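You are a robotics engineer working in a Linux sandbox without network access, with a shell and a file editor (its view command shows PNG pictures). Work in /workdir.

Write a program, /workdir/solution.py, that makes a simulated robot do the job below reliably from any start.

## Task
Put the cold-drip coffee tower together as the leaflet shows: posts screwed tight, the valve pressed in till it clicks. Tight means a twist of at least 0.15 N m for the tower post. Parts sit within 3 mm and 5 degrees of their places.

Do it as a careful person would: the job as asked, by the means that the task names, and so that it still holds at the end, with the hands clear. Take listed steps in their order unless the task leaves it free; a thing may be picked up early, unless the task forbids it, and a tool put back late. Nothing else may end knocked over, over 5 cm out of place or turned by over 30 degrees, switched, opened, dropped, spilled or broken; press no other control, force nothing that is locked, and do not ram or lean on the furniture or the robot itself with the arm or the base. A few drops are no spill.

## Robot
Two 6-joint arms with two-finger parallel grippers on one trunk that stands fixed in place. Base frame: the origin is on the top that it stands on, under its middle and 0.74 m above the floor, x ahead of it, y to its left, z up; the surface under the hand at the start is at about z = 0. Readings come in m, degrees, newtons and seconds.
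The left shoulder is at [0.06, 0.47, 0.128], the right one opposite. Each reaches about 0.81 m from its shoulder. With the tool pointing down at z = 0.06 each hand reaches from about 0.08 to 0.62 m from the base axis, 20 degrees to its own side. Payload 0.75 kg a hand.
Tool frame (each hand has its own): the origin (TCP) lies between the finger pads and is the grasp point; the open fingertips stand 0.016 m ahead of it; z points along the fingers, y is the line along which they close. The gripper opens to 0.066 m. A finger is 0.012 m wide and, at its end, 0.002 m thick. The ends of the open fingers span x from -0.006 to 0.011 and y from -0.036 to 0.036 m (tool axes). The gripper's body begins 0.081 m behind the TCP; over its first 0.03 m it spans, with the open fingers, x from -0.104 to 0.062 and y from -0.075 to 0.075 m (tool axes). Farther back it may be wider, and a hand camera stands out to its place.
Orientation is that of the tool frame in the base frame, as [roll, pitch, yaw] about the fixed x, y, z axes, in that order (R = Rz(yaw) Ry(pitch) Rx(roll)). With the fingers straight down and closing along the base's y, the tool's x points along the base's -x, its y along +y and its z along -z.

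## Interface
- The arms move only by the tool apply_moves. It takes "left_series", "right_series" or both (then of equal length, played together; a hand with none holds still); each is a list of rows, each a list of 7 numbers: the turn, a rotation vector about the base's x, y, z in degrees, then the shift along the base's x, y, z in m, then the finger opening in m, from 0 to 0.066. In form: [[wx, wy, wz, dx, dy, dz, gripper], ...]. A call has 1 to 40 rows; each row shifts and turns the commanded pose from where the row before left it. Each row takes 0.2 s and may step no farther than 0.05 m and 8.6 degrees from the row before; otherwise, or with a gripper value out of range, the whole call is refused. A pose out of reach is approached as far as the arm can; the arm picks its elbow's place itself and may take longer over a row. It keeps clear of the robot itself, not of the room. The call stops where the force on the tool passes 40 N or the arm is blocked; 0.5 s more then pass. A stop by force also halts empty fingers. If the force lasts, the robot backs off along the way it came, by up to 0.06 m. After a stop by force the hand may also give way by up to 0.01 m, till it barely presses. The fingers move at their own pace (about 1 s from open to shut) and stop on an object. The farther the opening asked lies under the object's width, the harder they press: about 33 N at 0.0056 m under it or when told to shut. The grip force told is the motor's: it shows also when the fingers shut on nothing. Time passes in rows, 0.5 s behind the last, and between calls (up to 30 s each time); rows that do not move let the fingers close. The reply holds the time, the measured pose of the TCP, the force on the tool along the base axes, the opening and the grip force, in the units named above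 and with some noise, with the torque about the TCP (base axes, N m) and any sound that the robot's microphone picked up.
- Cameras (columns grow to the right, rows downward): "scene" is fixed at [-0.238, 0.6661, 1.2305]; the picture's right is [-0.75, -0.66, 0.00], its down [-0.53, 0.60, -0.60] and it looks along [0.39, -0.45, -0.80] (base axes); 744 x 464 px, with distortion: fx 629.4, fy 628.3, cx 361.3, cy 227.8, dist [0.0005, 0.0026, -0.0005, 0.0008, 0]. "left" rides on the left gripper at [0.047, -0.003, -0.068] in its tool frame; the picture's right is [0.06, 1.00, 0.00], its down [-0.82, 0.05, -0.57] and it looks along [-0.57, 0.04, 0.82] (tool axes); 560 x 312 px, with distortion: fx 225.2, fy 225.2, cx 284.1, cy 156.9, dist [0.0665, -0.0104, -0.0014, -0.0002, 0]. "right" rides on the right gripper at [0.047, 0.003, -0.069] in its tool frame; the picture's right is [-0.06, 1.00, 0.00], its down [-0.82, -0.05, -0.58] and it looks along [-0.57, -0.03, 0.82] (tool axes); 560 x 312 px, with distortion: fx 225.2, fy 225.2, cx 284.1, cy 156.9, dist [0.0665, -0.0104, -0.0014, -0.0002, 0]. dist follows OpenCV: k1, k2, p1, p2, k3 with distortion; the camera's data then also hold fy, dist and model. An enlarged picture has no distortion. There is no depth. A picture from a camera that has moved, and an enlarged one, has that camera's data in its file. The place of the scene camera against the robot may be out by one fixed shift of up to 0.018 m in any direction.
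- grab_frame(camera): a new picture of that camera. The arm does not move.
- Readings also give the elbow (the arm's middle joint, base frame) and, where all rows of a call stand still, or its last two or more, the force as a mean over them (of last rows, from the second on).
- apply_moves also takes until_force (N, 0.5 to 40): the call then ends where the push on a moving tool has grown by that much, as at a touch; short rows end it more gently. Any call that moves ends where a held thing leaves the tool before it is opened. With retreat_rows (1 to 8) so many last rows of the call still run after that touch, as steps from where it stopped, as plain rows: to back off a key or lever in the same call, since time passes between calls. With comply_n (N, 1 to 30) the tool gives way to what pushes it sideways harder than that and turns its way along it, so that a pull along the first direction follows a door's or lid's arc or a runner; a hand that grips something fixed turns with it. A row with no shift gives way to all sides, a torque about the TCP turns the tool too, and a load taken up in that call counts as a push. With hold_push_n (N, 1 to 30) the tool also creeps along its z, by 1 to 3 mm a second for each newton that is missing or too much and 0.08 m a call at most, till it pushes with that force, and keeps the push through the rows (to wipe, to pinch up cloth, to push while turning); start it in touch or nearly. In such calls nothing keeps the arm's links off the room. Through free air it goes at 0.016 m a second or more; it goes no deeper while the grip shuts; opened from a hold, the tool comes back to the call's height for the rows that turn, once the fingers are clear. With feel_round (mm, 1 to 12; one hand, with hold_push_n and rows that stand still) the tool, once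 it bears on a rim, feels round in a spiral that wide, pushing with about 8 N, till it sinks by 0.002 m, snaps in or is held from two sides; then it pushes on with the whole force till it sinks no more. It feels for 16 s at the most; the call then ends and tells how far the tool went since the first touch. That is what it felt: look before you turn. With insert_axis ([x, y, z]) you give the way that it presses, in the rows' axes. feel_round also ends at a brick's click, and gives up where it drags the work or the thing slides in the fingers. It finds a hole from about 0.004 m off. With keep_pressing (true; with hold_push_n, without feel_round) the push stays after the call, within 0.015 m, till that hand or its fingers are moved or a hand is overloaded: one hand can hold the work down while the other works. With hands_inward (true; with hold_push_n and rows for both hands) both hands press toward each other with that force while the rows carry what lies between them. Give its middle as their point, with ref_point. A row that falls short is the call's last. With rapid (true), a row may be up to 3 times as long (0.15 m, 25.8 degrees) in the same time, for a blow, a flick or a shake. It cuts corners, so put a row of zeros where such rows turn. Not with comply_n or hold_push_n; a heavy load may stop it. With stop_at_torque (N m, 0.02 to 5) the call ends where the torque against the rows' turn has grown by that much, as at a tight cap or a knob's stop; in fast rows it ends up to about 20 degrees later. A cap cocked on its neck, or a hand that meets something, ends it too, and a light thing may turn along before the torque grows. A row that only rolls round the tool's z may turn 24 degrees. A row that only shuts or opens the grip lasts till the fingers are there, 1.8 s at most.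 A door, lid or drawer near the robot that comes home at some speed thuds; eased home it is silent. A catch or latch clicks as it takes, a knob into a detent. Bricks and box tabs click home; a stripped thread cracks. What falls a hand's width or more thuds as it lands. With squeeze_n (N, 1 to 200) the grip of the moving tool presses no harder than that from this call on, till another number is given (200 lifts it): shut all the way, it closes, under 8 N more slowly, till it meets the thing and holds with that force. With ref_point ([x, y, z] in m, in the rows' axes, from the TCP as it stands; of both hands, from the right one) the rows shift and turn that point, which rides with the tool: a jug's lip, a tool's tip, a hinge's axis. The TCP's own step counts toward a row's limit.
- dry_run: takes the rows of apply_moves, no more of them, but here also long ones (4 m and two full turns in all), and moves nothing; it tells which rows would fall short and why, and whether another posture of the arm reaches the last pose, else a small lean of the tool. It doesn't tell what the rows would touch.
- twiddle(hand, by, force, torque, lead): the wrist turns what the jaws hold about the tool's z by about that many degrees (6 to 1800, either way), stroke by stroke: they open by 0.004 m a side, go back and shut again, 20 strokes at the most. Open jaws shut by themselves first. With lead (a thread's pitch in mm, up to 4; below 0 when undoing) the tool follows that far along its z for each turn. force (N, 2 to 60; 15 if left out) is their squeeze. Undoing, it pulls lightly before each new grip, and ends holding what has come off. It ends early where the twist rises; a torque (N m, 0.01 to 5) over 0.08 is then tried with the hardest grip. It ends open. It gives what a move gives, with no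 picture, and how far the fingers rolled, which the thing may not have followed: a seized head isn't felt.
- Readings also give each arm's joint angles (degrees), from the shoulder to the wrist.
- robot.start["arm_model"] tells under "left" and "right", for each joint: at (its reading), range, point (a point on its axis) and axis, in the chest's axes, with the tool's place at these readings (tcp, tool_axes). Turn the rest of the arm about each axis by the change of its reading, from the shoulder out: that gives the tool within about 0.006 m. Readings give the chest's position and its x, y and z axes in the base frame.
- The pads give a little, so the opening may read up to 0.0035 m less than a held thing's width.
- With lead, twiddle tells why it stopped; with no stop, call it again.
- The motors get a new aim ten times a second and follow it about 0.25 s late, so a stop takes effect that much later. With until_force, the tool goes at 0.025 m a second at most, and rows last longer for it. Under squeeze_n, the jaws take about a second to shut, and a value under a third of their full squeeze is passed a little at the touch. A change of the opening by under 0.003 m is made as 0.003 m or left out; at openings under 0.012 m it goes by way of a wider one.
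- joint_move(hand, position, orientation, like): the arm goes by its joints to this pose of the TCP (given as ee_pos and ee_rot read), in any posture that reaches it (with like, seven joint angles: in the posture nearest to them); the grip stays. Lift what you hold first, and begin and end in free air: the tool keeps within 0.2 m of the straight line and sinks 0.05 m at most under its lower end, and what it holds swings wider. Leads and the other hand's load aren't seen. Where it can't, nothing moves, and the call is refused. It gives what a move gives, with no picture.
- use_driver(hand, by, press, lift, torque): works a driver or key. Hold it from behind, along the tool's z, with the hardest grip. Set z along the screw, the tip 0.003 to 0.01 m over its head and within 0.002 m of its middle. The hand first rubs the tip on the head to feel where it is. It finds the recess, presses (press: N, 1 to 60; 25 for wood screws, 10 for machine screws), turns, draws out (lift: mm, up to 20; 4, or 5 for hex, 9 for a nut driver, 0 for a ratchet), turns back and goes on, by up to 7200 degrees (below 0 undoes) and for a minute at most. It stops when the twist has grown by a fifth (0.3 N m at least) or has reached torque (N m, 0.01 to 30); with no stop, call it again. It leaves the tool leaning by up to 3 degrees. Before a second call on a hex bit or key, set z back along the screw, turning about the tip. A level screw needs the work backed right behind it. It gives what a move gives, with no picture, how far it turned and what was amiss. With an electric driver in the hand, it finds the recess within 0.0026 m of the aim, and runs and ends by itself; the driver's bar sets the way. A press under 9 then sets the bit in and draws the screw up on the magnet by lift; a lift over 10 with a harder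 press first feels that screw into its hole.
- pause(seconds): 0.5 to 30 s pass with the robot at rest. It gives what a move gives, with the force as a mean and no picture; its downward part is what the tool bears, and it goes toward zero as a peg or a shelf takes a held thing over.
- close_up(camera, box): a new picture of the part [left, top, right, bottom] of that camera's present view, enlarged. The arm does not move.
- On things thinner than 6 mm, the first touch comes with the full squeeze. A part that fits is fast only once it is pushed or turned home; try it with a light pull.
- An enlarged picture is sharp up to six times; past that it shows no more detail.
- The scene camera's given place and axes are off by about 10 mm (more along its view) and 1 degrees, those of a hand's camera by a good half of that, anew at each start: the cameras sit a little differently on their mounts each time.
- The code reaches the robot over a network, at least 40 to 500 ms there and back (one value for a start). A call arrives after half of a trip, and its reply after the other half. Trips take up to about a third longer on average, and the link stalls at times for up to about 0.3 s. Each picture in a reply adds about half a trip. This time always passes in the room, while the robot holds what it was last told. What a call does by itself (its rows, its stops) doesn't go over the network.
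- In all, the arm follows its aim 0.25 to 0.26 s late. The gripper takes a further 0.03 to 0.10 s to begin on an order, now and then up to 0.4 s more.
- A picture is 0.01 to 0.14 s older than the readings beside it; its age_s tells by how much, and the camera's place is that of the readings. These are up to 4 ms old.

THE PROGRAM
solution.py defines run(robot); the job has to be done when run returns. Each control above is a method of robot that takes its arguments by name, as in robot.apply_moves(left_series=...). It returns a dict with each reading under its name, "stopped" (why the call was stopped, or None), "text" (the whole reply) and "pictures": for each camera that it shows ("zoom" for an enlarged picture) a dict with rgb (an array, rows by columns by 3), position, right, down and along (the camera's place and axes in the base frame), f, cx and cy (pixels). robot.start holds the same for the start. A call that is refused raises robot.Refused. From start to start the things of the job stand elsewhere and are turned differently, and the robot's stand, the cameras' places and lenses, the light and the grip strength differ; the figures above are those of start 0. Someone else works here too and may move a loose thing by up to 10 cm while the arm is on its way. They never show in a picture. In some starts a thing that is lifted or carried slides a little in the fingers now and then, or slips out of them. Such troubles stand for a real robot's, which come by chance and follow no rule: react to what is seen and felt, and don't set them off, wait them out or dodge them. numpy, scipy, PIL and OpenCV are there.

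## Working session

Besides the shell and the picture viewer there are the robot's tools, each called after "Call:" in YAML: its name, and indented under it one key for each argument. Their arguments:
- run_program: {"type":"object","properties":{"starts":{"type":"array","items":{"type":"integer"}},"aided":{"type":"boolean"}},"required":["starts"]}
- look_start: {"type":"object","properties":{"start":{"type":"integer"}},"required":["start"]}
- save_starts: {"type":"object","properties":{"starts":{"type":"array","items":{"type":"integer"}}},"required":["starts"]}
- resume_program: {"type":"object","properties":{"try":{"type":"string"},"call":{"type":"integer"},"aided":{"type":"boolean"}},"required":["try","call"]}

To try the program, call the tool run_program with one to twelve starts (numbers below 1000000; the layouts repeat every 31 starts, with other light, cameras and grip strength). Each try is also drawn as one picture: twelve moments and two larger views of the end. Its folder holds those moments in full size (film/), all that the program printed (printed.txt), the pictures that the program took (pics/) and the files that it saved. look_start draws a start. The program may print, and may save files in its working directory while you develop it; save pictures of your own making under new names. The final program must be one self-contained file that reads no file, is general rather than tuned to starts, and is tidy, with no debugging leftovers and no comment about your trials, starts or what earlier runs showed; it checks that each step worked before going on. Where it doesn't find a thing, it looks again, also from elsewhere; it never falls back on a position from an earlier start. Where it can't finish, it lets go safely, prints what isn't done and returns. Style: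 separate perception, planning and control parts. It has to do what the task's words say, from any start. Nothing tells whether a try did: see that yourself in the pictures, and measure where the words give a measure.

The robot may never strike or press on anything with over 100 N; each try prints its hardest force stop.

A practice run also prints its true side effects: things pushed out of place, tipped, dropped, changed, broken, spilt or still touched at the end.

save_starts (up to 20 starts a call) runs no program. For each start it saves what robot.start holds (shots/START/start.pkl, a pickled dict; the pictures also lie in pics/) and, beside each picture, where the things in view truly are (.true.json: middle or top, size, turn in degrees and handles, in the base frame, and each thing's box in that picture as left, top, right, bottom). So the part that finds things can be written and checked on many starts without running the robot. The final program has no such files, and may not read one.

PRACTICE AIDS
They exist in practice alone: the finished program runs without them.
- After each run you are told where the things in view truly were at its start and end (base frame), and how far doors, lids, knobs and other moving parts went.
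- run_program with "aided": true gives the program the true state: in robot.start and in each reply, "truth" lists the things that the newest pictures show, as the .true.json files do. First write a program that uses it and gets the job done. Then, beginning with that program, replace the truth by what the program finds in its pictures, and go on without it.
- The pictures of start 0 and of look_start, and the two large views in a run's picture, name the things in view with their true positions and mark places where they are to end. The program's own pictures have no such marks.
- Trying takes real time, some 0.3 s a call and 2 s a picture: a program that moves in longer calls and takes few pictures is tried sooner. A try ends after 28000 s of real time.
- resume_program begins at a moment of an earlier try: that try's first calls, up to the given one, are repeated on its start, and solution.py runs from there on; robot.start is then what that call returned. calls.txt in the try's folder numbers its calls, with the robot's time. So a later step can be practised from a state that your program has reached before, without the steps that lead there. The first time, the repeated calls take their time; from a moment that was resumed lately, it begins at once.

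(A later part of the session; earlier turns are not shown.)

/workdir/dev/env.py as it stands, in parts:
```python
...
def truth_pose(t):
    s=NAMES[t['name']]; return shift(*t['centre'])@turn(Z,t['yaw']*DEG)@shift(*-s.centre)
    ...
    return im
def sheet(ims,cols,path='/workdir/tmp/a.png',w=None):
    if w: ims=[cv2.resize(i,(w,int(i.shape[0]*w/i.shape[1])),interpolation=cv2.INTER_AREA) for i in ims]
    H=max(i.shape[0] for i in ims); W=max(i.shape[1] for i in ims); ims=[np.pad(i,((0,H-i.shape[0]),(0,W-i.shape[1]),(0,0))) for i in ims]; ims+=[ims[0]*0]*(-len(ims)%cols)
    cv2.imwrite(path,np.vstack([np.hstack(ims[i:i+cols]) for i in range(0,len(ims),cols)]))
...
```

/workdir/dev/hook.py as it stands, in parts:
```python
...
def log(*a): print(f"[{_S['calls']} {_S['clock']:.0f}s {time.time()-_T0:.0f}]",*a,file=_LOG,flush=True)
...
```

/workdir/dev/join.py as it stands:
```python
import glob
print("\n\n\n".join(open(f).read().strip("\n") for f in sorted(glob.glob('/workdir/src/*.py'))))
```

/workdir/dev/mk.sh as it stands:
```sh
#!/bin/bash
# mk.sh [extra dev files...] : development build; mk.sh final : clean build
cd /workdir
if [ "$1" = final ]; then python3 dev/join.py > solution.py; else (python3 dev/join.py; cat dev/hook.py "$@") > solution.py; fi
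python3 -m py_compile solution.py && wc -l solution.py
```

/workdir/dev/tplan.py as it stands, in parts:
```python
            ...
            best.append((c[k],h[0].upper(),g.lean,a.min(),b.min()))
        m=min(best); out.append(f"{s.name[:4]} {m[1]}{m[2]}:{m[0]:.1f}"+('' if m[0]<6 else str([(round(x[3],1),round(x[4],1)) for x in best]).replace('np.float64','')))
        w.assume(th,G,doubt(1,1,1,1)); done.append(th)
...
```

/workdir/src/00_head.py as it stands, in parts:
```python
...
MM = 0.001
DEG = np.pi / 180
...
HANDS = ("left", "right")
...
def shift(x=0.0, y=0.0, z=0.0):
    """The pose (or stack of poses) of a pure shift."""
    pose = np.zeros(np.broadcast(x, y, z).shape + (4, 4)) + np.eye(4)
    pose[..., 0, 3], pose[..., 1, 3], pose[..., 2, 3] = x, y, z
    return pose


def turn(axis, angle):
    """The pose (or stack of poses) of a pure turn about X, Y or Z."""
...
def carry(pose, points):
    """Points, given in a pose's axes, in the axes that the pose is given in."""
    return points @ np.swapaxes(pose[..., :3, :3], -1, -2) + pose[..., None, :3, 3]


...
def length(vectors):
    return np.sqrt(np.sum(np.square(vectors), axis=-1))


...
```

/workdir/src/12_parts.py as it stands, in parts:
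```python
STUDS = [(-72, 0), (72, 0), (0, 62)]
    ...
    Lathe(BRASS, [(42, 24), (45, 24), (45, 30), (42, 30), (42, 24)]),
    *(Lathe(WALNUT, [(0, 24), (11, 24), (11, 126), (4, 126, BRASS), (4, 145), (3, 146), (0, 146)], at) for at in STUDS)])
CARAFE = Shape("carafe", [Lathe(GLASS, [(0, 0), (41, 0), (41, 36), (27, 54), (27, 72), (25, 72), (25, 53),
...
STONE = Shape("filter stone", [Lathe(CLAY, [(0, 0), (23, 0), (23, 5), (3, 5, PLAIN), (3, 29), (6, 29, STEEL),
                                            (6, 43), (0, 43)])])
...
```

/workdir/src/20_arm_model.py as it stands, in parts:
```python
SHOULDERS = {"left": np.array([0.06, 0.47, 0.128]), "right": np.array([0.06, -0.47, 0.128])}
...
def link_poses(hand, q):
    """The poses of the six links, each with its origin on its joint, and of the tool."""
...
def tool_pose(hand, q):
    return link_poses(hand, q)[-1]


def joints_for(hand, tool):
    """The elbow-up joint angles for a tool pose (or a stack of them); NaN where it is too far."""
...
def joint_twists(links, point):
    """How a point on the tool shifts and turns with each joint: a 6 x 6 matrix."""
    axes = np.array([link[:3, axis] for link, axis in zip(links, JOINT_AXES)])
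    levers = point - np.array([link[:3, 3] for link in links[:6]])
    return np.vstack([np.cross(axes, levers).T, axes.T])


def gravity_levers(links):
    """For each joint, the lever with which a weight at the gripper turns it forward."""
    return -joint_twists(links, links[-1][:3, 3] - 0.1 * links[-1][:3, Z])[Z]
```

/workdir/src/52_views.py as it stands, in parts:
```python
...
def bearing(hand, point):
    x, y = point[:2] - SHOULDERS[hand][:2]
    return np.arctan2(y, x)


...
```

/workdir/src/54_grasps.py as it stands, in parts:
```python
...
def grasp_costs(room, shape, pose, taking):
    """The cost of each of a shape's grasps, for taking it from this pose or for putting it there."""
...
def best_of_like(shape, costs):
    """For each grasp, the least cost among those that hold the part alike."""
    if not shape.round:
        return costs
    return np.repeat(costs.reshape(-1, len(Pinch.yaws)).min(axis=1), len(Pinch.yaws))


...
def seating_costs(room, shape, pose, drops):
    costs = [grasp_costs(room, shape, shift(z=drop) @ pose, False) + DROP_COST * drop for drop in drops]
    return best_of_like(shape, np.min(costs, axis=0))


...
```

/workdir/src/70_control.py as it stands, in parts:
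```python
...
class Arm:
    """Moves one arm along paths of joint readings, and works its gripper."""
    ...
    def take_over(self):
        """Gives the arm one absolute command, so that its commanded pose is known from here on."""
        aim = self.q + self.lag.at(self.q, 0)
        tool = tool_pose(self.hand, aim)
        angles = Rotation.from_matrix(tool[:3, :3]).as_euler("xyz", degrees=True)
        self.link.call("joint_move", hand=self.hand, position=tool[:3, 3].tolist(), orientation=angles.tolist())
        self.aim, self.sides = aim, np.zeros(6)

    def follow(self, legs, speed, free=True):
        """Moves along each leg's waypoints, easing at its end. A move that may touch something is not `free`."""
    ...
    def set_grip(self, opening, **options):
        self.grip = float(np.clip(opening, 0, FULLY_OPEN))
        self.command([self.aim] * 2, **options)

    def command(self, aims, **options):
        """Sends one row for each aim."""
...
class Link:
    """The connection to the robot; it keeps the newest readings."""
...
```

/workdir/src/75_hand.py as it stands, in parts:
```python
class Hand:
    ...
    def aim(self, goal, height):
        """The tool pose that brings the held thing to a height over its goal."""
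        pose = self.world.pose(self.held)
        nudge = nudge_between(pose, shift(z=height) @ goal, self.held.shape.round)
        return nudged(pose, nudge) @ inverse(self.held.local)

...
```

```bash
cd /workdir && cat > tmp/k.py <<'EOF'
exec(open('/workdir/dev/env.py').read())
R=[r for d in ('013_start0','013_start14','014_start0','014_start14','015_start0') for r in pickle.load(open(f'runs/{d}/rec.pkl','rb'))]
tau=[];lag=[];lev=[]
for r in R:
    L=link_poses(r['hand'],r['q']); J=joint_twists(L,L[-1][:3,3]); tau.append(J.T@np.r_[r['force'],r['torque']]); lag.append(r['aim']-r['q']); lev.append(gravity_levers(L))
tau,lag,lev=map(np.array,(tau,lag,lev))
for j in range(6):
    A=np.c_[tau[:,j],lev[:,j],np.ones(len(R))]; ok=np.ones(len(R),bool)
    for _ in range(3):
        c=np.linalg.lstsq(A[ok],lag[ok,j]/DEG,rcond=None)[0]; e=lag[:,j]/DEG-A@c; ok=np.abs(e)<3*e[ok].std()
    print(j,'deg per Nm %.3f lever %.2f const %.2f  resid %.3f  tau sd %.2f'%(*c,e[ok].std(),tau[:,j].std()))
EOF
python3 tmp/k.py; cat dev/tplan.py; cat > tmp/r.py <<'EOF'
exec(open('/workdir/dev/env.py').read())
import json
for n in range(20):
    f=glob.glob(f'/workdir/shots/{n}/pics/*scene*.true.json')+glob.glob(f'/workdir/shots/{n}/*scene*.true.json')
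    T=json.load(open(f[0])); T=T if isinstance(T,list) else T.get('things',T)
    b=[t for t in T if t['name']=='coffee tower base']
    if not b: print(n,'?'); continue
    P=truth_pose(b[0]); pts=carry(P,np.array([(x,y,0) for x,y in STUDS+[(0,0)]])*MM)
    print(n,P[:2,3],[[round(length(p[:2]-SHOULDERS[h][:2]),2) for h in HANDS] for p in pts])
EOF
python3 tmp/r.py | sed 's/np.float64//g;s/[()]//g'
```

```text
0 deg per Nm -0.088 lever 0.00 const -0.00  resid 0.217  tau sd 0.44
1 deg per Nm -0.149 lever -2.03 const -0.14  resid 0.895  tau sd 1.19
2 deg per Nm -0.200 lever -0.69 const -0.04  resid 0.324  tau sd 1.74
3 deg per Nm -0.041 lever -6.91 const -0.02  resid 0.217  tau sd 0.18
4 deg per Nm 0.086 lever -3.24 const -0.06  resid 0.304  tau sd 1.11
5 deg per Nm -2.769 lever 0.00 const -0.00  resid 0.306  tau sd 0.03
exec(open('/workdir/dev/env.py').read())
import json
class FakeLink:
    def __init__(s,start): s.reading=start; s.q={'left':at_waist(FOLDED[1],30*DEG),'right':at_waist(FOLDED[1],-30*DEG)}
    def joints(s,h): return s.q[h]
    def opening(s,h): return .066
    tool=Link.tool
ORDER=[(CARAFE,(0,0,24)),(FUNNEL,(0,0,89)),(DARK_SHELF,(0,0,126)),*[(POST,(x,y,138)) for x,y in STUDS],(CUP,(0,0,120)),(STONE,(0,0,141.5)),(DISH,(0,0,187)),(PALE_SHELF,(0,0,226)),(VALVE,(0,0,214)),(FLASK,(0,0,243)),(LID,(0,0,315))]
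def fake_world(n):
    st=pickle.load(open(f'/workdir/shots/{n}/start.pkl','rb')); T=[]
    for f in glob.glob(f'/workdir/shots/{n}/pics/*.true.json'):
        for t in json.load(open(f))['things']:
            if not any(t['name']==u['name'] and t['centre']==u['centre'] for u in T): T.append(t)
    NAMES['leaflet']=LEAFLET; T=[t for t in T if t['name'] in NAMES]
    w=World(FakeLink(st),[NAMES[t['name']] for t in T])
    for th,t in zip(w.things,T):
        P=truth_pose(t)
        if th.shape is LEAFLET: P=shift(*t['centre'][:2])@turn(Z,t['yaw']*DEG)
        if t['tilt']>20: P=shift(*t['centre'][:2])@on_table(th.shape,turn(Y,t['tilt']*DEG))
        elif t['tilt']>0: P=shift(z=.004)@P
        w.assume(th,P,doubt(1,1,1,1))
    return w
if __name__=='__main__':
  for n in map(int,sys.argv[1:]):
    w=fake_world(n); B=w.pose(next(t for t in w.things if t.shape is BASE)); out=[]; t0=time.time(); done=[]
    for s,at in ORDER:
        th=next((t for t in w.things if t.shape is s and t not in done),None); G=B@shift(*np.array(at)*MM)
        if th is None:
            th=Thing(s); w.things.append(th); w.assume(th,shift(.3,-.3),doubt(1,1,1,1))
        best=[]
        for h in HANDS:
            room=Room(w,h,[th]); a=grasp_costs(room,s,levelled(s,w.pose(th)),True); b=grasp_costs(room,s,G,False); c=a+best_of_like(s,b); k=c.argmin(); g=grasps_of(s)[k]
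            best.append((c[k],h[0].upper(),g.lean,a.min(),b.min()))
        m=min(best); out.append(f"{s.name[:4]} {m[1]}{m[2]}:{m[0]:.1f}"+('' if m[0]<6 else str([(round(x[3],1),round(x[4],1)) for x in best]).replace('np.float64','')))
        w.assume(th,G,doubt(1,1,1,1)); done.append(th)
    print(n,B[:2,3],f'{time.time()-t0:.0f}s',' '.join(out),flush=True)
0 [ 0.2  -0.08] [[0.64, 0.35], [0.5, 0.49], [0.55, 0.4], [0.57, 0.42]]
1 [ 0.31 -0.03] [[0.54, 0.46], [0.58, 0.55], [0.5, 0.56], [0.56, 0.51]]
2 [0.23 0.11] [[0.36, 0.6], [0.45, 0.61], [0.35, 0.66], [0.4, 0.6]]
3 [ 0.45 -0.02] [[0.69, 0.55], [0.56, 0.64], [0.6, 0.54], [0.63, 0.59]]
4 [0.31 0.08] [[0.4, 0.67], [0.52, 0.54], [0.49, 0.64], [0.46, 0.61]]
5 [ 0.2  -0.03] [[0.59, 0.4], [0.45, 0.53], [0.52, 0.44], [0.52, 0.46]]
6 [0.32 0.04] [[0.44, 0.63], [0.56, 0.5], [0.54, 0.6], [0.5, 0.57]]
7 [0.18 0.12] [[0.44, 0.53], [0.3, 0.67], [0.36, 0.58], [0.37, 0.6]]
8 [ 0.3  -0.04] [[0.51, 0.56], [0.63, 0.42], [0.61, 0.51], [0.57, 0.49]]
9 [0.19 0.  ] [[0.54, 0.48], [0.44, 0.51], [0.53, 0.43], [0.48, 0.49]]
10 [0.2  0.03] [[0.4, 0.58], [0.54, 0.45], [0.48, 0.55], [0.47, 0.52]]
11 [0.14 0.02] [[0.39, 0.56], [0.53, 0.43], [0.46, 0.52], [0.46, 0.5]]
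12 [0.42 0.04] [[0.62, 0.65], [0.5, 0.61], [0.59, 0.57], [0.56, 0.63]]
13 [0.44 0.07] [[0.61, 0.7], [0.51, 0.62], [0.6, 0.61], [0.56, 0.66]]
14 [ 0.22 -0.08] [[0.5, 0.49], [0.64, 0.36], [0.59, 0.45], [0.57, 0.42]]
15 [ 0.32 -0.05] [[0.64, 0.42], [0.52, 0.56], [0.54, 0.47], [0.58, 0.49]]
16 [ 0.3  -0.05] [[0.51, 0.54], [0.64, 0.42], [0.6, 0.52], [0.57, 0.48]]
17 [0.41 0.07] [[0.58, 0.69], [0.49, 0.61], [0.58, 0.59], [0.53, 0.65]]
18 [ 0.34 -0.03] [[0.64, 0.47], [0.51, 0.57], [0.56, 0.48], [0.57, 0.52]]
19 [ 0.37 -0.08] [[0.56, 0.51], [0.7, 0.5], [0.62, 0.56], [0.63, 0.5]]
```

```bash
cd /workdir && cat > dev/x5.py <<'EOF'
def dev_run(robot):
    L=Link(robot); out=[]
    a=Arm(L,'left'); a.take_over(); a.set_grip(0)
    for p,lean in (((.30,.10),0),((.22,.17),25)):
        T=lambda z: shift(*p,z)@turn(Z,bearing('left',np.array(p)))@turn(Y,np.pi-lean*DEG)
        a.follow([[joints_for('left',shift(z=.1)@tool_pose('left',a.q))],[joints_for('left',T(.25))],[joints_for('left',T(.05))]],.15)
        for k in range(30):
            a.follow([[joints_for('left',shift(z=-.003)@tool_pose('left',a.q))]],.03,False)
            if L.reading['left_force'][2]>8: break
        q0=a.q; a0=a.aim.copy()
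        for k in range(1,12):
            try: a.command([a0+joints_for('left',shift(z=-.002*k)@tool_pose('left',q0))-q0]*3)
            except Trouble as e: log(e); break
            r=L.reading; Lk=link_poses('left',a.q); J=joint_twists(Lk,Lk[-1][:3,3]); tau=J.T@np.r_[r['left_force'],r['left_ft_torque']]
            with np.printoptions(precision=2): log(k,'lag',(a.aim-a.q)/DEG,'tau',tau,'F',r['left_force'],'d',(Lk[-1]-tool_pose('left',q0))[:3,3]*1000)
            if r['left_force'][2]>32: break
EOF
dev/mk.sh dev/x5.py
```

```text
2299 solution.py
```

Call:
resume_program:
  try: "014_start0"
  call: 131

```text
start 0: the program ran to its end; ended at 253 s after 2 calls; force stops 0; side effects: none; picture: runs/017_start0/film.png
truly, at the start (base frame, m): coffee tower base middle [0.187, -0.078, 0.073], turned 87.0 degrees; coffee carafe middle [0.338, 0.053, 0.036], turned 118.0 degrees; carafe funnel middle [0.009, 0.15, 0.01], turned -9.0 degrees; dark tower shelf middle [0.23, 0.29, 0.018], turned -90.0 degrees; pale tower shelf middle [0.368, 0.373, 0.015], turned 77.0 degrees; grounds cup middle [0.511, -0.364, 0.037], turned -118.0 degrees; filter stone middle [0.259, -0.37, 0.022], turned -27.0 degrees; sprinkler dish middle [0.423, -0.497, 0.01], turned -168.0 degrees; water flask middle [0.219, -0.476, 0.04], turned -95.0 degrees; flask lid middle [0.509, -0.139, 0.014], turned 76.0 degrees; tower post middle [0.105, -0.206, 0.05], turned -84.0 degrees; tower post middle [0.284, -0.24, 0.05], turned -70.0 degrees; tower post middle [0.164, -0.241, 0.05], turned -111.0 degrees; drip valve middle [0.403, -0.062, 0.02], turned 23.0 degrees; leaflet middle [0.556, 0.289, 0.133], turned -91.0 degrees
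truly, at the end (base frame, m): coffee tower base middle [0.187, -0.078, 0.073], turned 87.0 degrees; coffee carafe middle [0.2, -0.079, 0.06], turned 2.0 degrees; carafe funnel middle [0.2, -0.079, 0.099], turned -91.0 degrees; dark tower shelf middle [0.175, -0.078, 0.13], turned 87.0 degrees; pale tower shelf middle [0.368, 0.373, 0.015], turned 77.0 degrees; grounds cup middle [0.511, -0.364, 0.037], turned -118.0 degrees; filter stone middle [0.259, -0.37, 0.022], turned -27.0 degrees; sprinkler dish middle [0.423, -0.497, 0.01], turned -168.0 degrees; water flask middle [0.219, -0.476, 0.04], turned -95.0 degrees; flask lid middle [0.509, -0.139, 0.014], turned 76.0 degrees; tower post middle [0.105, -0.206, 0.05], turned -84.0 degrees; tower post middle [0.284, -0.24, 0.05], turned -70.0 degrees; tower post middle [0.164, -0.241, 0.05], turned -111.0 degrees; drip valve middle [0.403, -0.062, 0.02], turned 23.0 degrees
  a.follow([[joints_for('left',shift(z=.1)@tool_pose('left',a.q))],[joints_for('left',T(.25))],[joints_for('left',T(.05))]],.15)
    ~~~~~~~~^^^^^^^^^^^^^^^^^^^^^^^^^^^^^^^^^^^^^^^^^^^^^^^^^^^^^^^^^^^^^^^^^^^^^^^^^^^^^^^^^^^^^^^^^^^^^^^^^^^^^^^^^^^^^^^^^^^^^^
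  File "solution.py", line 1780, in follow
    for target in self._timed(np.vstack([q, leg]), speed):
                  ~~~~~~~~~~~^^^^^^^^^^^^^^^^^^^^^^^^^^^^
  File "solution.py", line 1810, in _timed
    fine = np.vstack([path[:1]] + [np.linspace(a, b, int(np.abs(b - a).max() / (4 * DEG)) + 2)[1:]
                                                     ~~~^^^^^^^^^^^^^^^^^^^^^^^^^^^^^^^^^
ValueError: cannot convert float NaN to integer

real 2s, in calls 2s, calls 2, cwd /workdir/runs/017_start0
```

```bash
cd /workdir && cut -c1-200 runs/017_start0/log.txt
```

```text
[2 253s 2]       grip 0 -> 0.0 21.7
[2 253s 2] Traceback (most recent call last):
  File "solution.py", line 2280, in run
    try: (globals().get('dev_run') or _run)(robot)
         ~~~~~~~~~~~~~~~~~~~~~~~~~~~~~~~~~~^^^^^^^
  File "solution.py", line 2289, in dev_run
    a.follow([[joints_for('left',shift(z=.1)@tool_pose('left',a.q))],[joints_for('left',T(.25))],[joints_for('left',T(.05))]],.15)
    ~~~~~~~~^^^^^^^^^^^^^^^^^^^^^^^^^^^^^^^^^^^^^^^^^^^^^^^^^^^^^^^^^^^^^^^^^^^^^^^^^^^^^^^^^^^^^^^^^^^^^^^^^^^^^^^^^^^^^^^^^^^^^^
  File "solution.py", line 1780, in follow
    for target in self._timed(np.vstack([q, leg]), speed):
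                  ~~~~~~~~~~~^^^^^^^^^^^^^^^^^^^^^^^^^^^^
  File "solution.py", line 1810, in _timed
    fine = np.vstack([path[:1]] + [np.linspace(a, b, int(np.abs(b - a).max() / (4 * DEG)) + 2)[1:]
                                                     ~~~^^^^^^^^^^^^^^^^^^^^^^^^^^^^^^^^^
ValueError: cannot convert float NaN to integer
```

```bash
cd /workdir && python3 - <<'EOF'
s=open('dev/x5.py').read()
s=s.replace("[joints_for('left',shift(z=.1)@tool_pose('left',a.q))],[joints_for('left',T(.25))]","[a.q-np.eye(6)[1]*20*DEG],[joints_for('left',T(.2))]")
open('dev/x5.py','w').write(s)
EOF
dev/mk.sh dev/x5.py
```

```text
2299 solution.py
```

Call:
resume_program:
  try: "014_start0"
  call: 131

```text
start 0: the program ran to its end; ended at 306 s after 36 calls; force stops 1, the hardest at 46 N; side effects: none; picture: runs/018_start0/film.png
truly, at the start (base frame, m): coffee tower base middle [0.187, -0.078, 0.073], turned 87.0 degrees; coffee carafe middle [0.338, 0.053, 0.036], turned 118.0 degrees; carafe funnel middle [0.009, 0.15, 0.01], turned -9.0 degrees; dark tower shelf middle [0.23, 0.29, 0.018], turned -90.0 degrees; pale tower shelf middle [0.368, 0.373, 0.015], turned 77.0 degrees; grounds cup middle [0.511, -0.364, 0.037], turned -118.0 degrees; filter stone middle [0.259, -0.37, 0.022], turned -27.0 degrees; sprinkler dish middle [0.423, -0.497, 0.01], turned -168.0 degrees; water flask middle [0.219, -0.476, 0.04], turned -95.0 degrees; flask lid middle [0.509, -0.139, 0.014], turned 76.0 degrees; tower post middle [0.105, -0.206, 0.05], turned -84.0 degrees; tower post middle [0.284, -0.24, 0.05], turned -70.0 degrees; tower post middle [0.164, -0.241, 0.05], turned -111.0 degrees; drip valve middle [0.403, -0.062, 0.02],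 turned 23.0 degrees; leaflet middle [0.556, 0.289, 0.133], turned -91.0 degrees
truly, at the end (base frame, m): coffee tower base middle [0.187, -0.078, 0.073], turned 87.0 degrees; coffee carafe middle [0.2, -0.079, 0.06], turned 2.0 degrees; carafe funnel middle [0.2, -0.079, 0.099], turned -91.0 degrees; dark tower shelf middle [0.175, -0.078, 0.13], turned 87.0 degrees; pale tower shelf middle [0.368, 0.373, 0.015], turned 77.0 degrees; grounds cup middle [0.511, -0.364, 0.037], turned -118.0 degrees; filter stone middle [0.259, -0.37, 0.022], turned -27.0 degrees; sprinkler dish middle [0.423, -0.497, 0.01], turned -168.0 degrees; water flask middle [0.219, -0.476, 0.04], turned -95.0 degrees; flask lid middle [0.509, -0.139, 0.014], turned 76.0 degrees; tower post middle [0.105, -0.206, 0.05], turned -84.0 degrees; tower post middle [0.284, -0.24, 0.05], turned -70.0 degrees; tower post middle [0.164, -0.241, 0.05], turned -111.0 degrees; drip valve middle [0.403, -0.062, 0.02], turned 23.0 degrees; leaflet middle [0.556, 0.289, 0.133], turned -91.0 degrees
real 31s, in calls 31s, calls 36, cwd /workdir/runs/018_start0
```

```bash
cd /workdir && cut -c1-200 runs/018_start0/log.txt
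```

```text
[2 253s 2]       grip 0 -> 0.0 21.7
[16 276s 14] 1 lag [ 0.04  0.16  0.35  0.06 -1.2  -0.02] tau [-0.08 -5.92 -0.9  -0.04  1.86  0.02] F [-4.8, 7.1, 15.8] d [ 0.  -0.1 -0.1]
[17 277s 15] 2 lag [ 0.04  0.41  0.36  0.06 -1.36 -0.02] tau [-0.07 -7.16 -1.49 -0.01  2.05  0.02] F [-4.9, 7.3, 19.0] d [ 0.  -0.1 -0.1]
[18 278s 15] 3 lag [ 0.04  0.61  0.47  0.06 -1.66 -0.02] tau [-0.01 -8.76 -2.63 -0.07  1.97 -0.03] F [-4.4, 6.6, 22.6] d [ 0.  -0.1 -0.1]
[19 280s 17] 4 lag [ 0.04  0.89  0.43  0.06 -1.81 -0.02] tau [ 0.35 -9.73 -2.63  0.1   2.4  -0.01] F [-4.7, 8.6, 25.4] d [-0.1 -0.  -0.1]
[20 281s 17] 5 lag [ 0.09  1.13  0.43 -0.06 -1.95  0.09] tau [ -0.24 -10.89  -2.61  -0.07   2.93   0.01] F [-7.0, 9.8, 28.8] d [-0.1  0.  -0.2]
[21 282s 18] 6 lag [ 0.09  1.39  0.43 -0.06 -2.11  0.09] tau [ -0.23 -12.63  -3.37  -0.08   3.08   0.01] F [-7.5, 10.6, 32.9] d [-0.1 -0.  -0.2]
[34 303s 29] 1 lag [-0.27  0.66 -0.02 -0.   -0.62 -0.34] tau [ 0.61 -5.97 -1.19  0.05  0.62 -0.04] F [-3.9, 10.9, 22.7] d [0.  0.1 0. ]
[35 304s 30] 2 lag [-0.28  1.08 -0.07  0.02 -0.79 -0.37] tau [ 0.42 -8.04 -1.27  0.03  0.93 -0.04] F [-6.8, 15.1, 30.7] d [-0.   0.2 -0. ]
[36 305s 31]    REPLY apply_moves stopped in row 3 (left hand): the force on the tool passed its limit at 46 N (the readings are from after the stop); the commanded pose is now the measured one ['stop
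[36 305s 31] stopped in row 3 (left hand): the force on the tool passed its limit at 46 N (the readings are from after the stop); the commanded pose is now the measured one
```

```bash
cd /workdir && sed -i 's/(11, 126), (4, 126, BRASS)/(11, 124), (4, 124, BRASS)/' src/12_parts.py && python3 - <<'EOF'
s=open('/workdir/dev/tplan.py').read()
s=s.replace("(0,0,126)","(0,0,124)").replace("(x,y,138)","(x,y,141)").replace("(0,0,120)","(0,0,118)").replace("141.5","139.5").replace("187","185").replace("226","224").replace("214","212").replace("243","241").replace("315","313")
s=s.replace("b=grasp_costs(room,s,G,False); c=a+best_of_like(s,b)","b=seating_costs(room,s,G,np.array((0,4,8,13,18) if s is STONE else (0,))*MM); c=a+b")
s=s.replace("out.append(f\"{s.name[:4]} {m[1]}{m[2]}:{m[0]:.1f}\"+(","out.append('' if m[0]<4.5 else f\"{s.name[:4]} {m[1]}{m[2]}:{m[0]:.1f}\"+(")
open('/workdir/dev/tplan.py','w').write(s)
EOF
(python3 dev/tplan.py 0 1 2 3 4 5 6 7 8 9 > tmp/o1 & python3 dev/tplan.py 10 11 12 13 14 15 16 17 18 19 > tmp/o2; wait; cat tmp/o1 tmp/o2 | tr -s ' ')
```

```text
0 [ 0.2 -0.08] 10s 
1 [ 0.31 -0.03] 6s 
2 [0.23 0.11] 6s 
3 [ 0.45 -0.02] 6s cara L60:6.9[((0.0), (4.6)), ((inf), (1.2))] 
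4 [0.31 0.08] 8s 
5 [ 0.2 -0.03] 9s 
6 [0.32 0.04] 7s 
7 [0.18 0.12] 7s 
8 [ 0.3 -0.04] 7s filt R40:5.1 
9 [0.19 0. ] 8s 
10 [0.2 0.03] 10s 
11 [0.14 0.02] 8s 
12 [0.42 0.04] 5s filt R-30:6.0 lid R60:4.5
13 [0.44 0.07] 5s cup R70:8.5[((inf), (1.1)), ((0.2), (5.4))] valv R-50:4.7 flas R60:4.5 lid R60:4.6
14 [ 0.22 -0.08] 7s 
15 [ 0.32 -0.05] 8s 
16 [ 0.3 -0.05] 7s 
17 [0.41 0.07] 6s cup R70:8.8[((inf), (0.9)), ((0.0), (5.4))] valv R-50:4.7 lid R60:4.5
18 [ 0.34 -0.03] 6s 
19 [ 0.37 -0.08] 5s 
```

```bash
cd /workdir && cat >> tmp/k.py <<'EOF'
S=np.array([r['sides'] for r in R]); F=np.array([r['force'] for r in R])
import matplotlib; matplotlib.use('Agg'); import matplotlib.pyplot as plt
fig,ax=plt.subplots(2,6,figsize=(18,6))
for j in range(6):
    ax[0,j].scatter(S[:,j]+np.random.randn(len(S))*.04,tau[:,j],s=5,c=lev[:,1]); ax[1,j].scatter(lag[:,j]/DEG,tau[:,j],s=5,c=S[:,j])
plt.tight_layout(); plt.savefig('tmp/a.png',dpi=70)
EOF
python3 tmp/k.py >/dev/null
```

```text
Traceback (most recent call last):
  File "/workdir/tmp/k.py", line 13, in <module>
    import matplotlib; matplotlib.use('Agg'); import matplotlib.pyplot as plt
    ^^^^^^^^^^^^^^^^^
ModuleNotFoundError: No module named 'matplotlib'
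```

```bash
cd /workdir && sed -i '/matplotlib/,$d' tmp/k.py && cat >> tmp/k.py <<'EOF'
print()
for j in range(6):
    print(j,*[f"side {s}: n{(np.abs(S[:,j]-s)<.05).sum()} {np.percentile(tau[np.abs(S[:,j]-s)<.05,j],[3,16,50,84,97])}" for s in(-1,1)])
print('Fz by shoulder, elbow side')
for a in(-1,1):
  for b in(-1,1):
    m=(S[:,1]==a)&(S[:,2]==b); print(a,b,m.sum(),np.percentile(F[m,2],[0,3,16,50,84,97,100]))
EOF
python3 tmp/k.py | tail -12
```

```text
0 side -1: n120 [-0.83 -0.38  0.07  0.47  1.29] side 1: n142 [-1.08 -0.38 -0.05  0.28  0.6 ]
1 side -1: n133 [-0.67 -0.29  0.    0.48  1.77] side 1: n157 [-4.2  -0.98 -0.04  0.76  1.87]
2 side -1: n104 [-0.22  0.99  1.77  2.54  3.2 ] side 1: n197 [-3.24 -2.05 -1.33 -0.58  0.96]
3 side -1: n135 [-0.34 -0.18 -0.02  0.18  0.42] side 1: n142 [-0.31 -0.14  0.02  0.16  0.33]
4 side -1: n191 [-2.33 -1.16 -0.44  0.23  1.44] side 1: n106 [-1.1  -0.65  0.82  1.74  2.31]
5 side -1: n144 [-0.04 -0.02  0.    0.03  0.06] side 1: n145 [-0.05 -0.03 -0.01  0.02  0.05]
Fz by shoulder, elbow side
-1 -1 15 [-4.8  -4.76 -4.65 -4.3  -3.02 -2.67 -2.5 ]
-1 1 118 [-3.8  -1.15 -0.3   1.6   2.7   3.95  4.6 ]
1 -1 86 [-6.1  -5.14 -4.3  -3.2  -0.7   1.48  2.8 ]
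1 1 69 [-1.8  -0.3   1.19  2.6   5.81 10.74 15.1 ]
```

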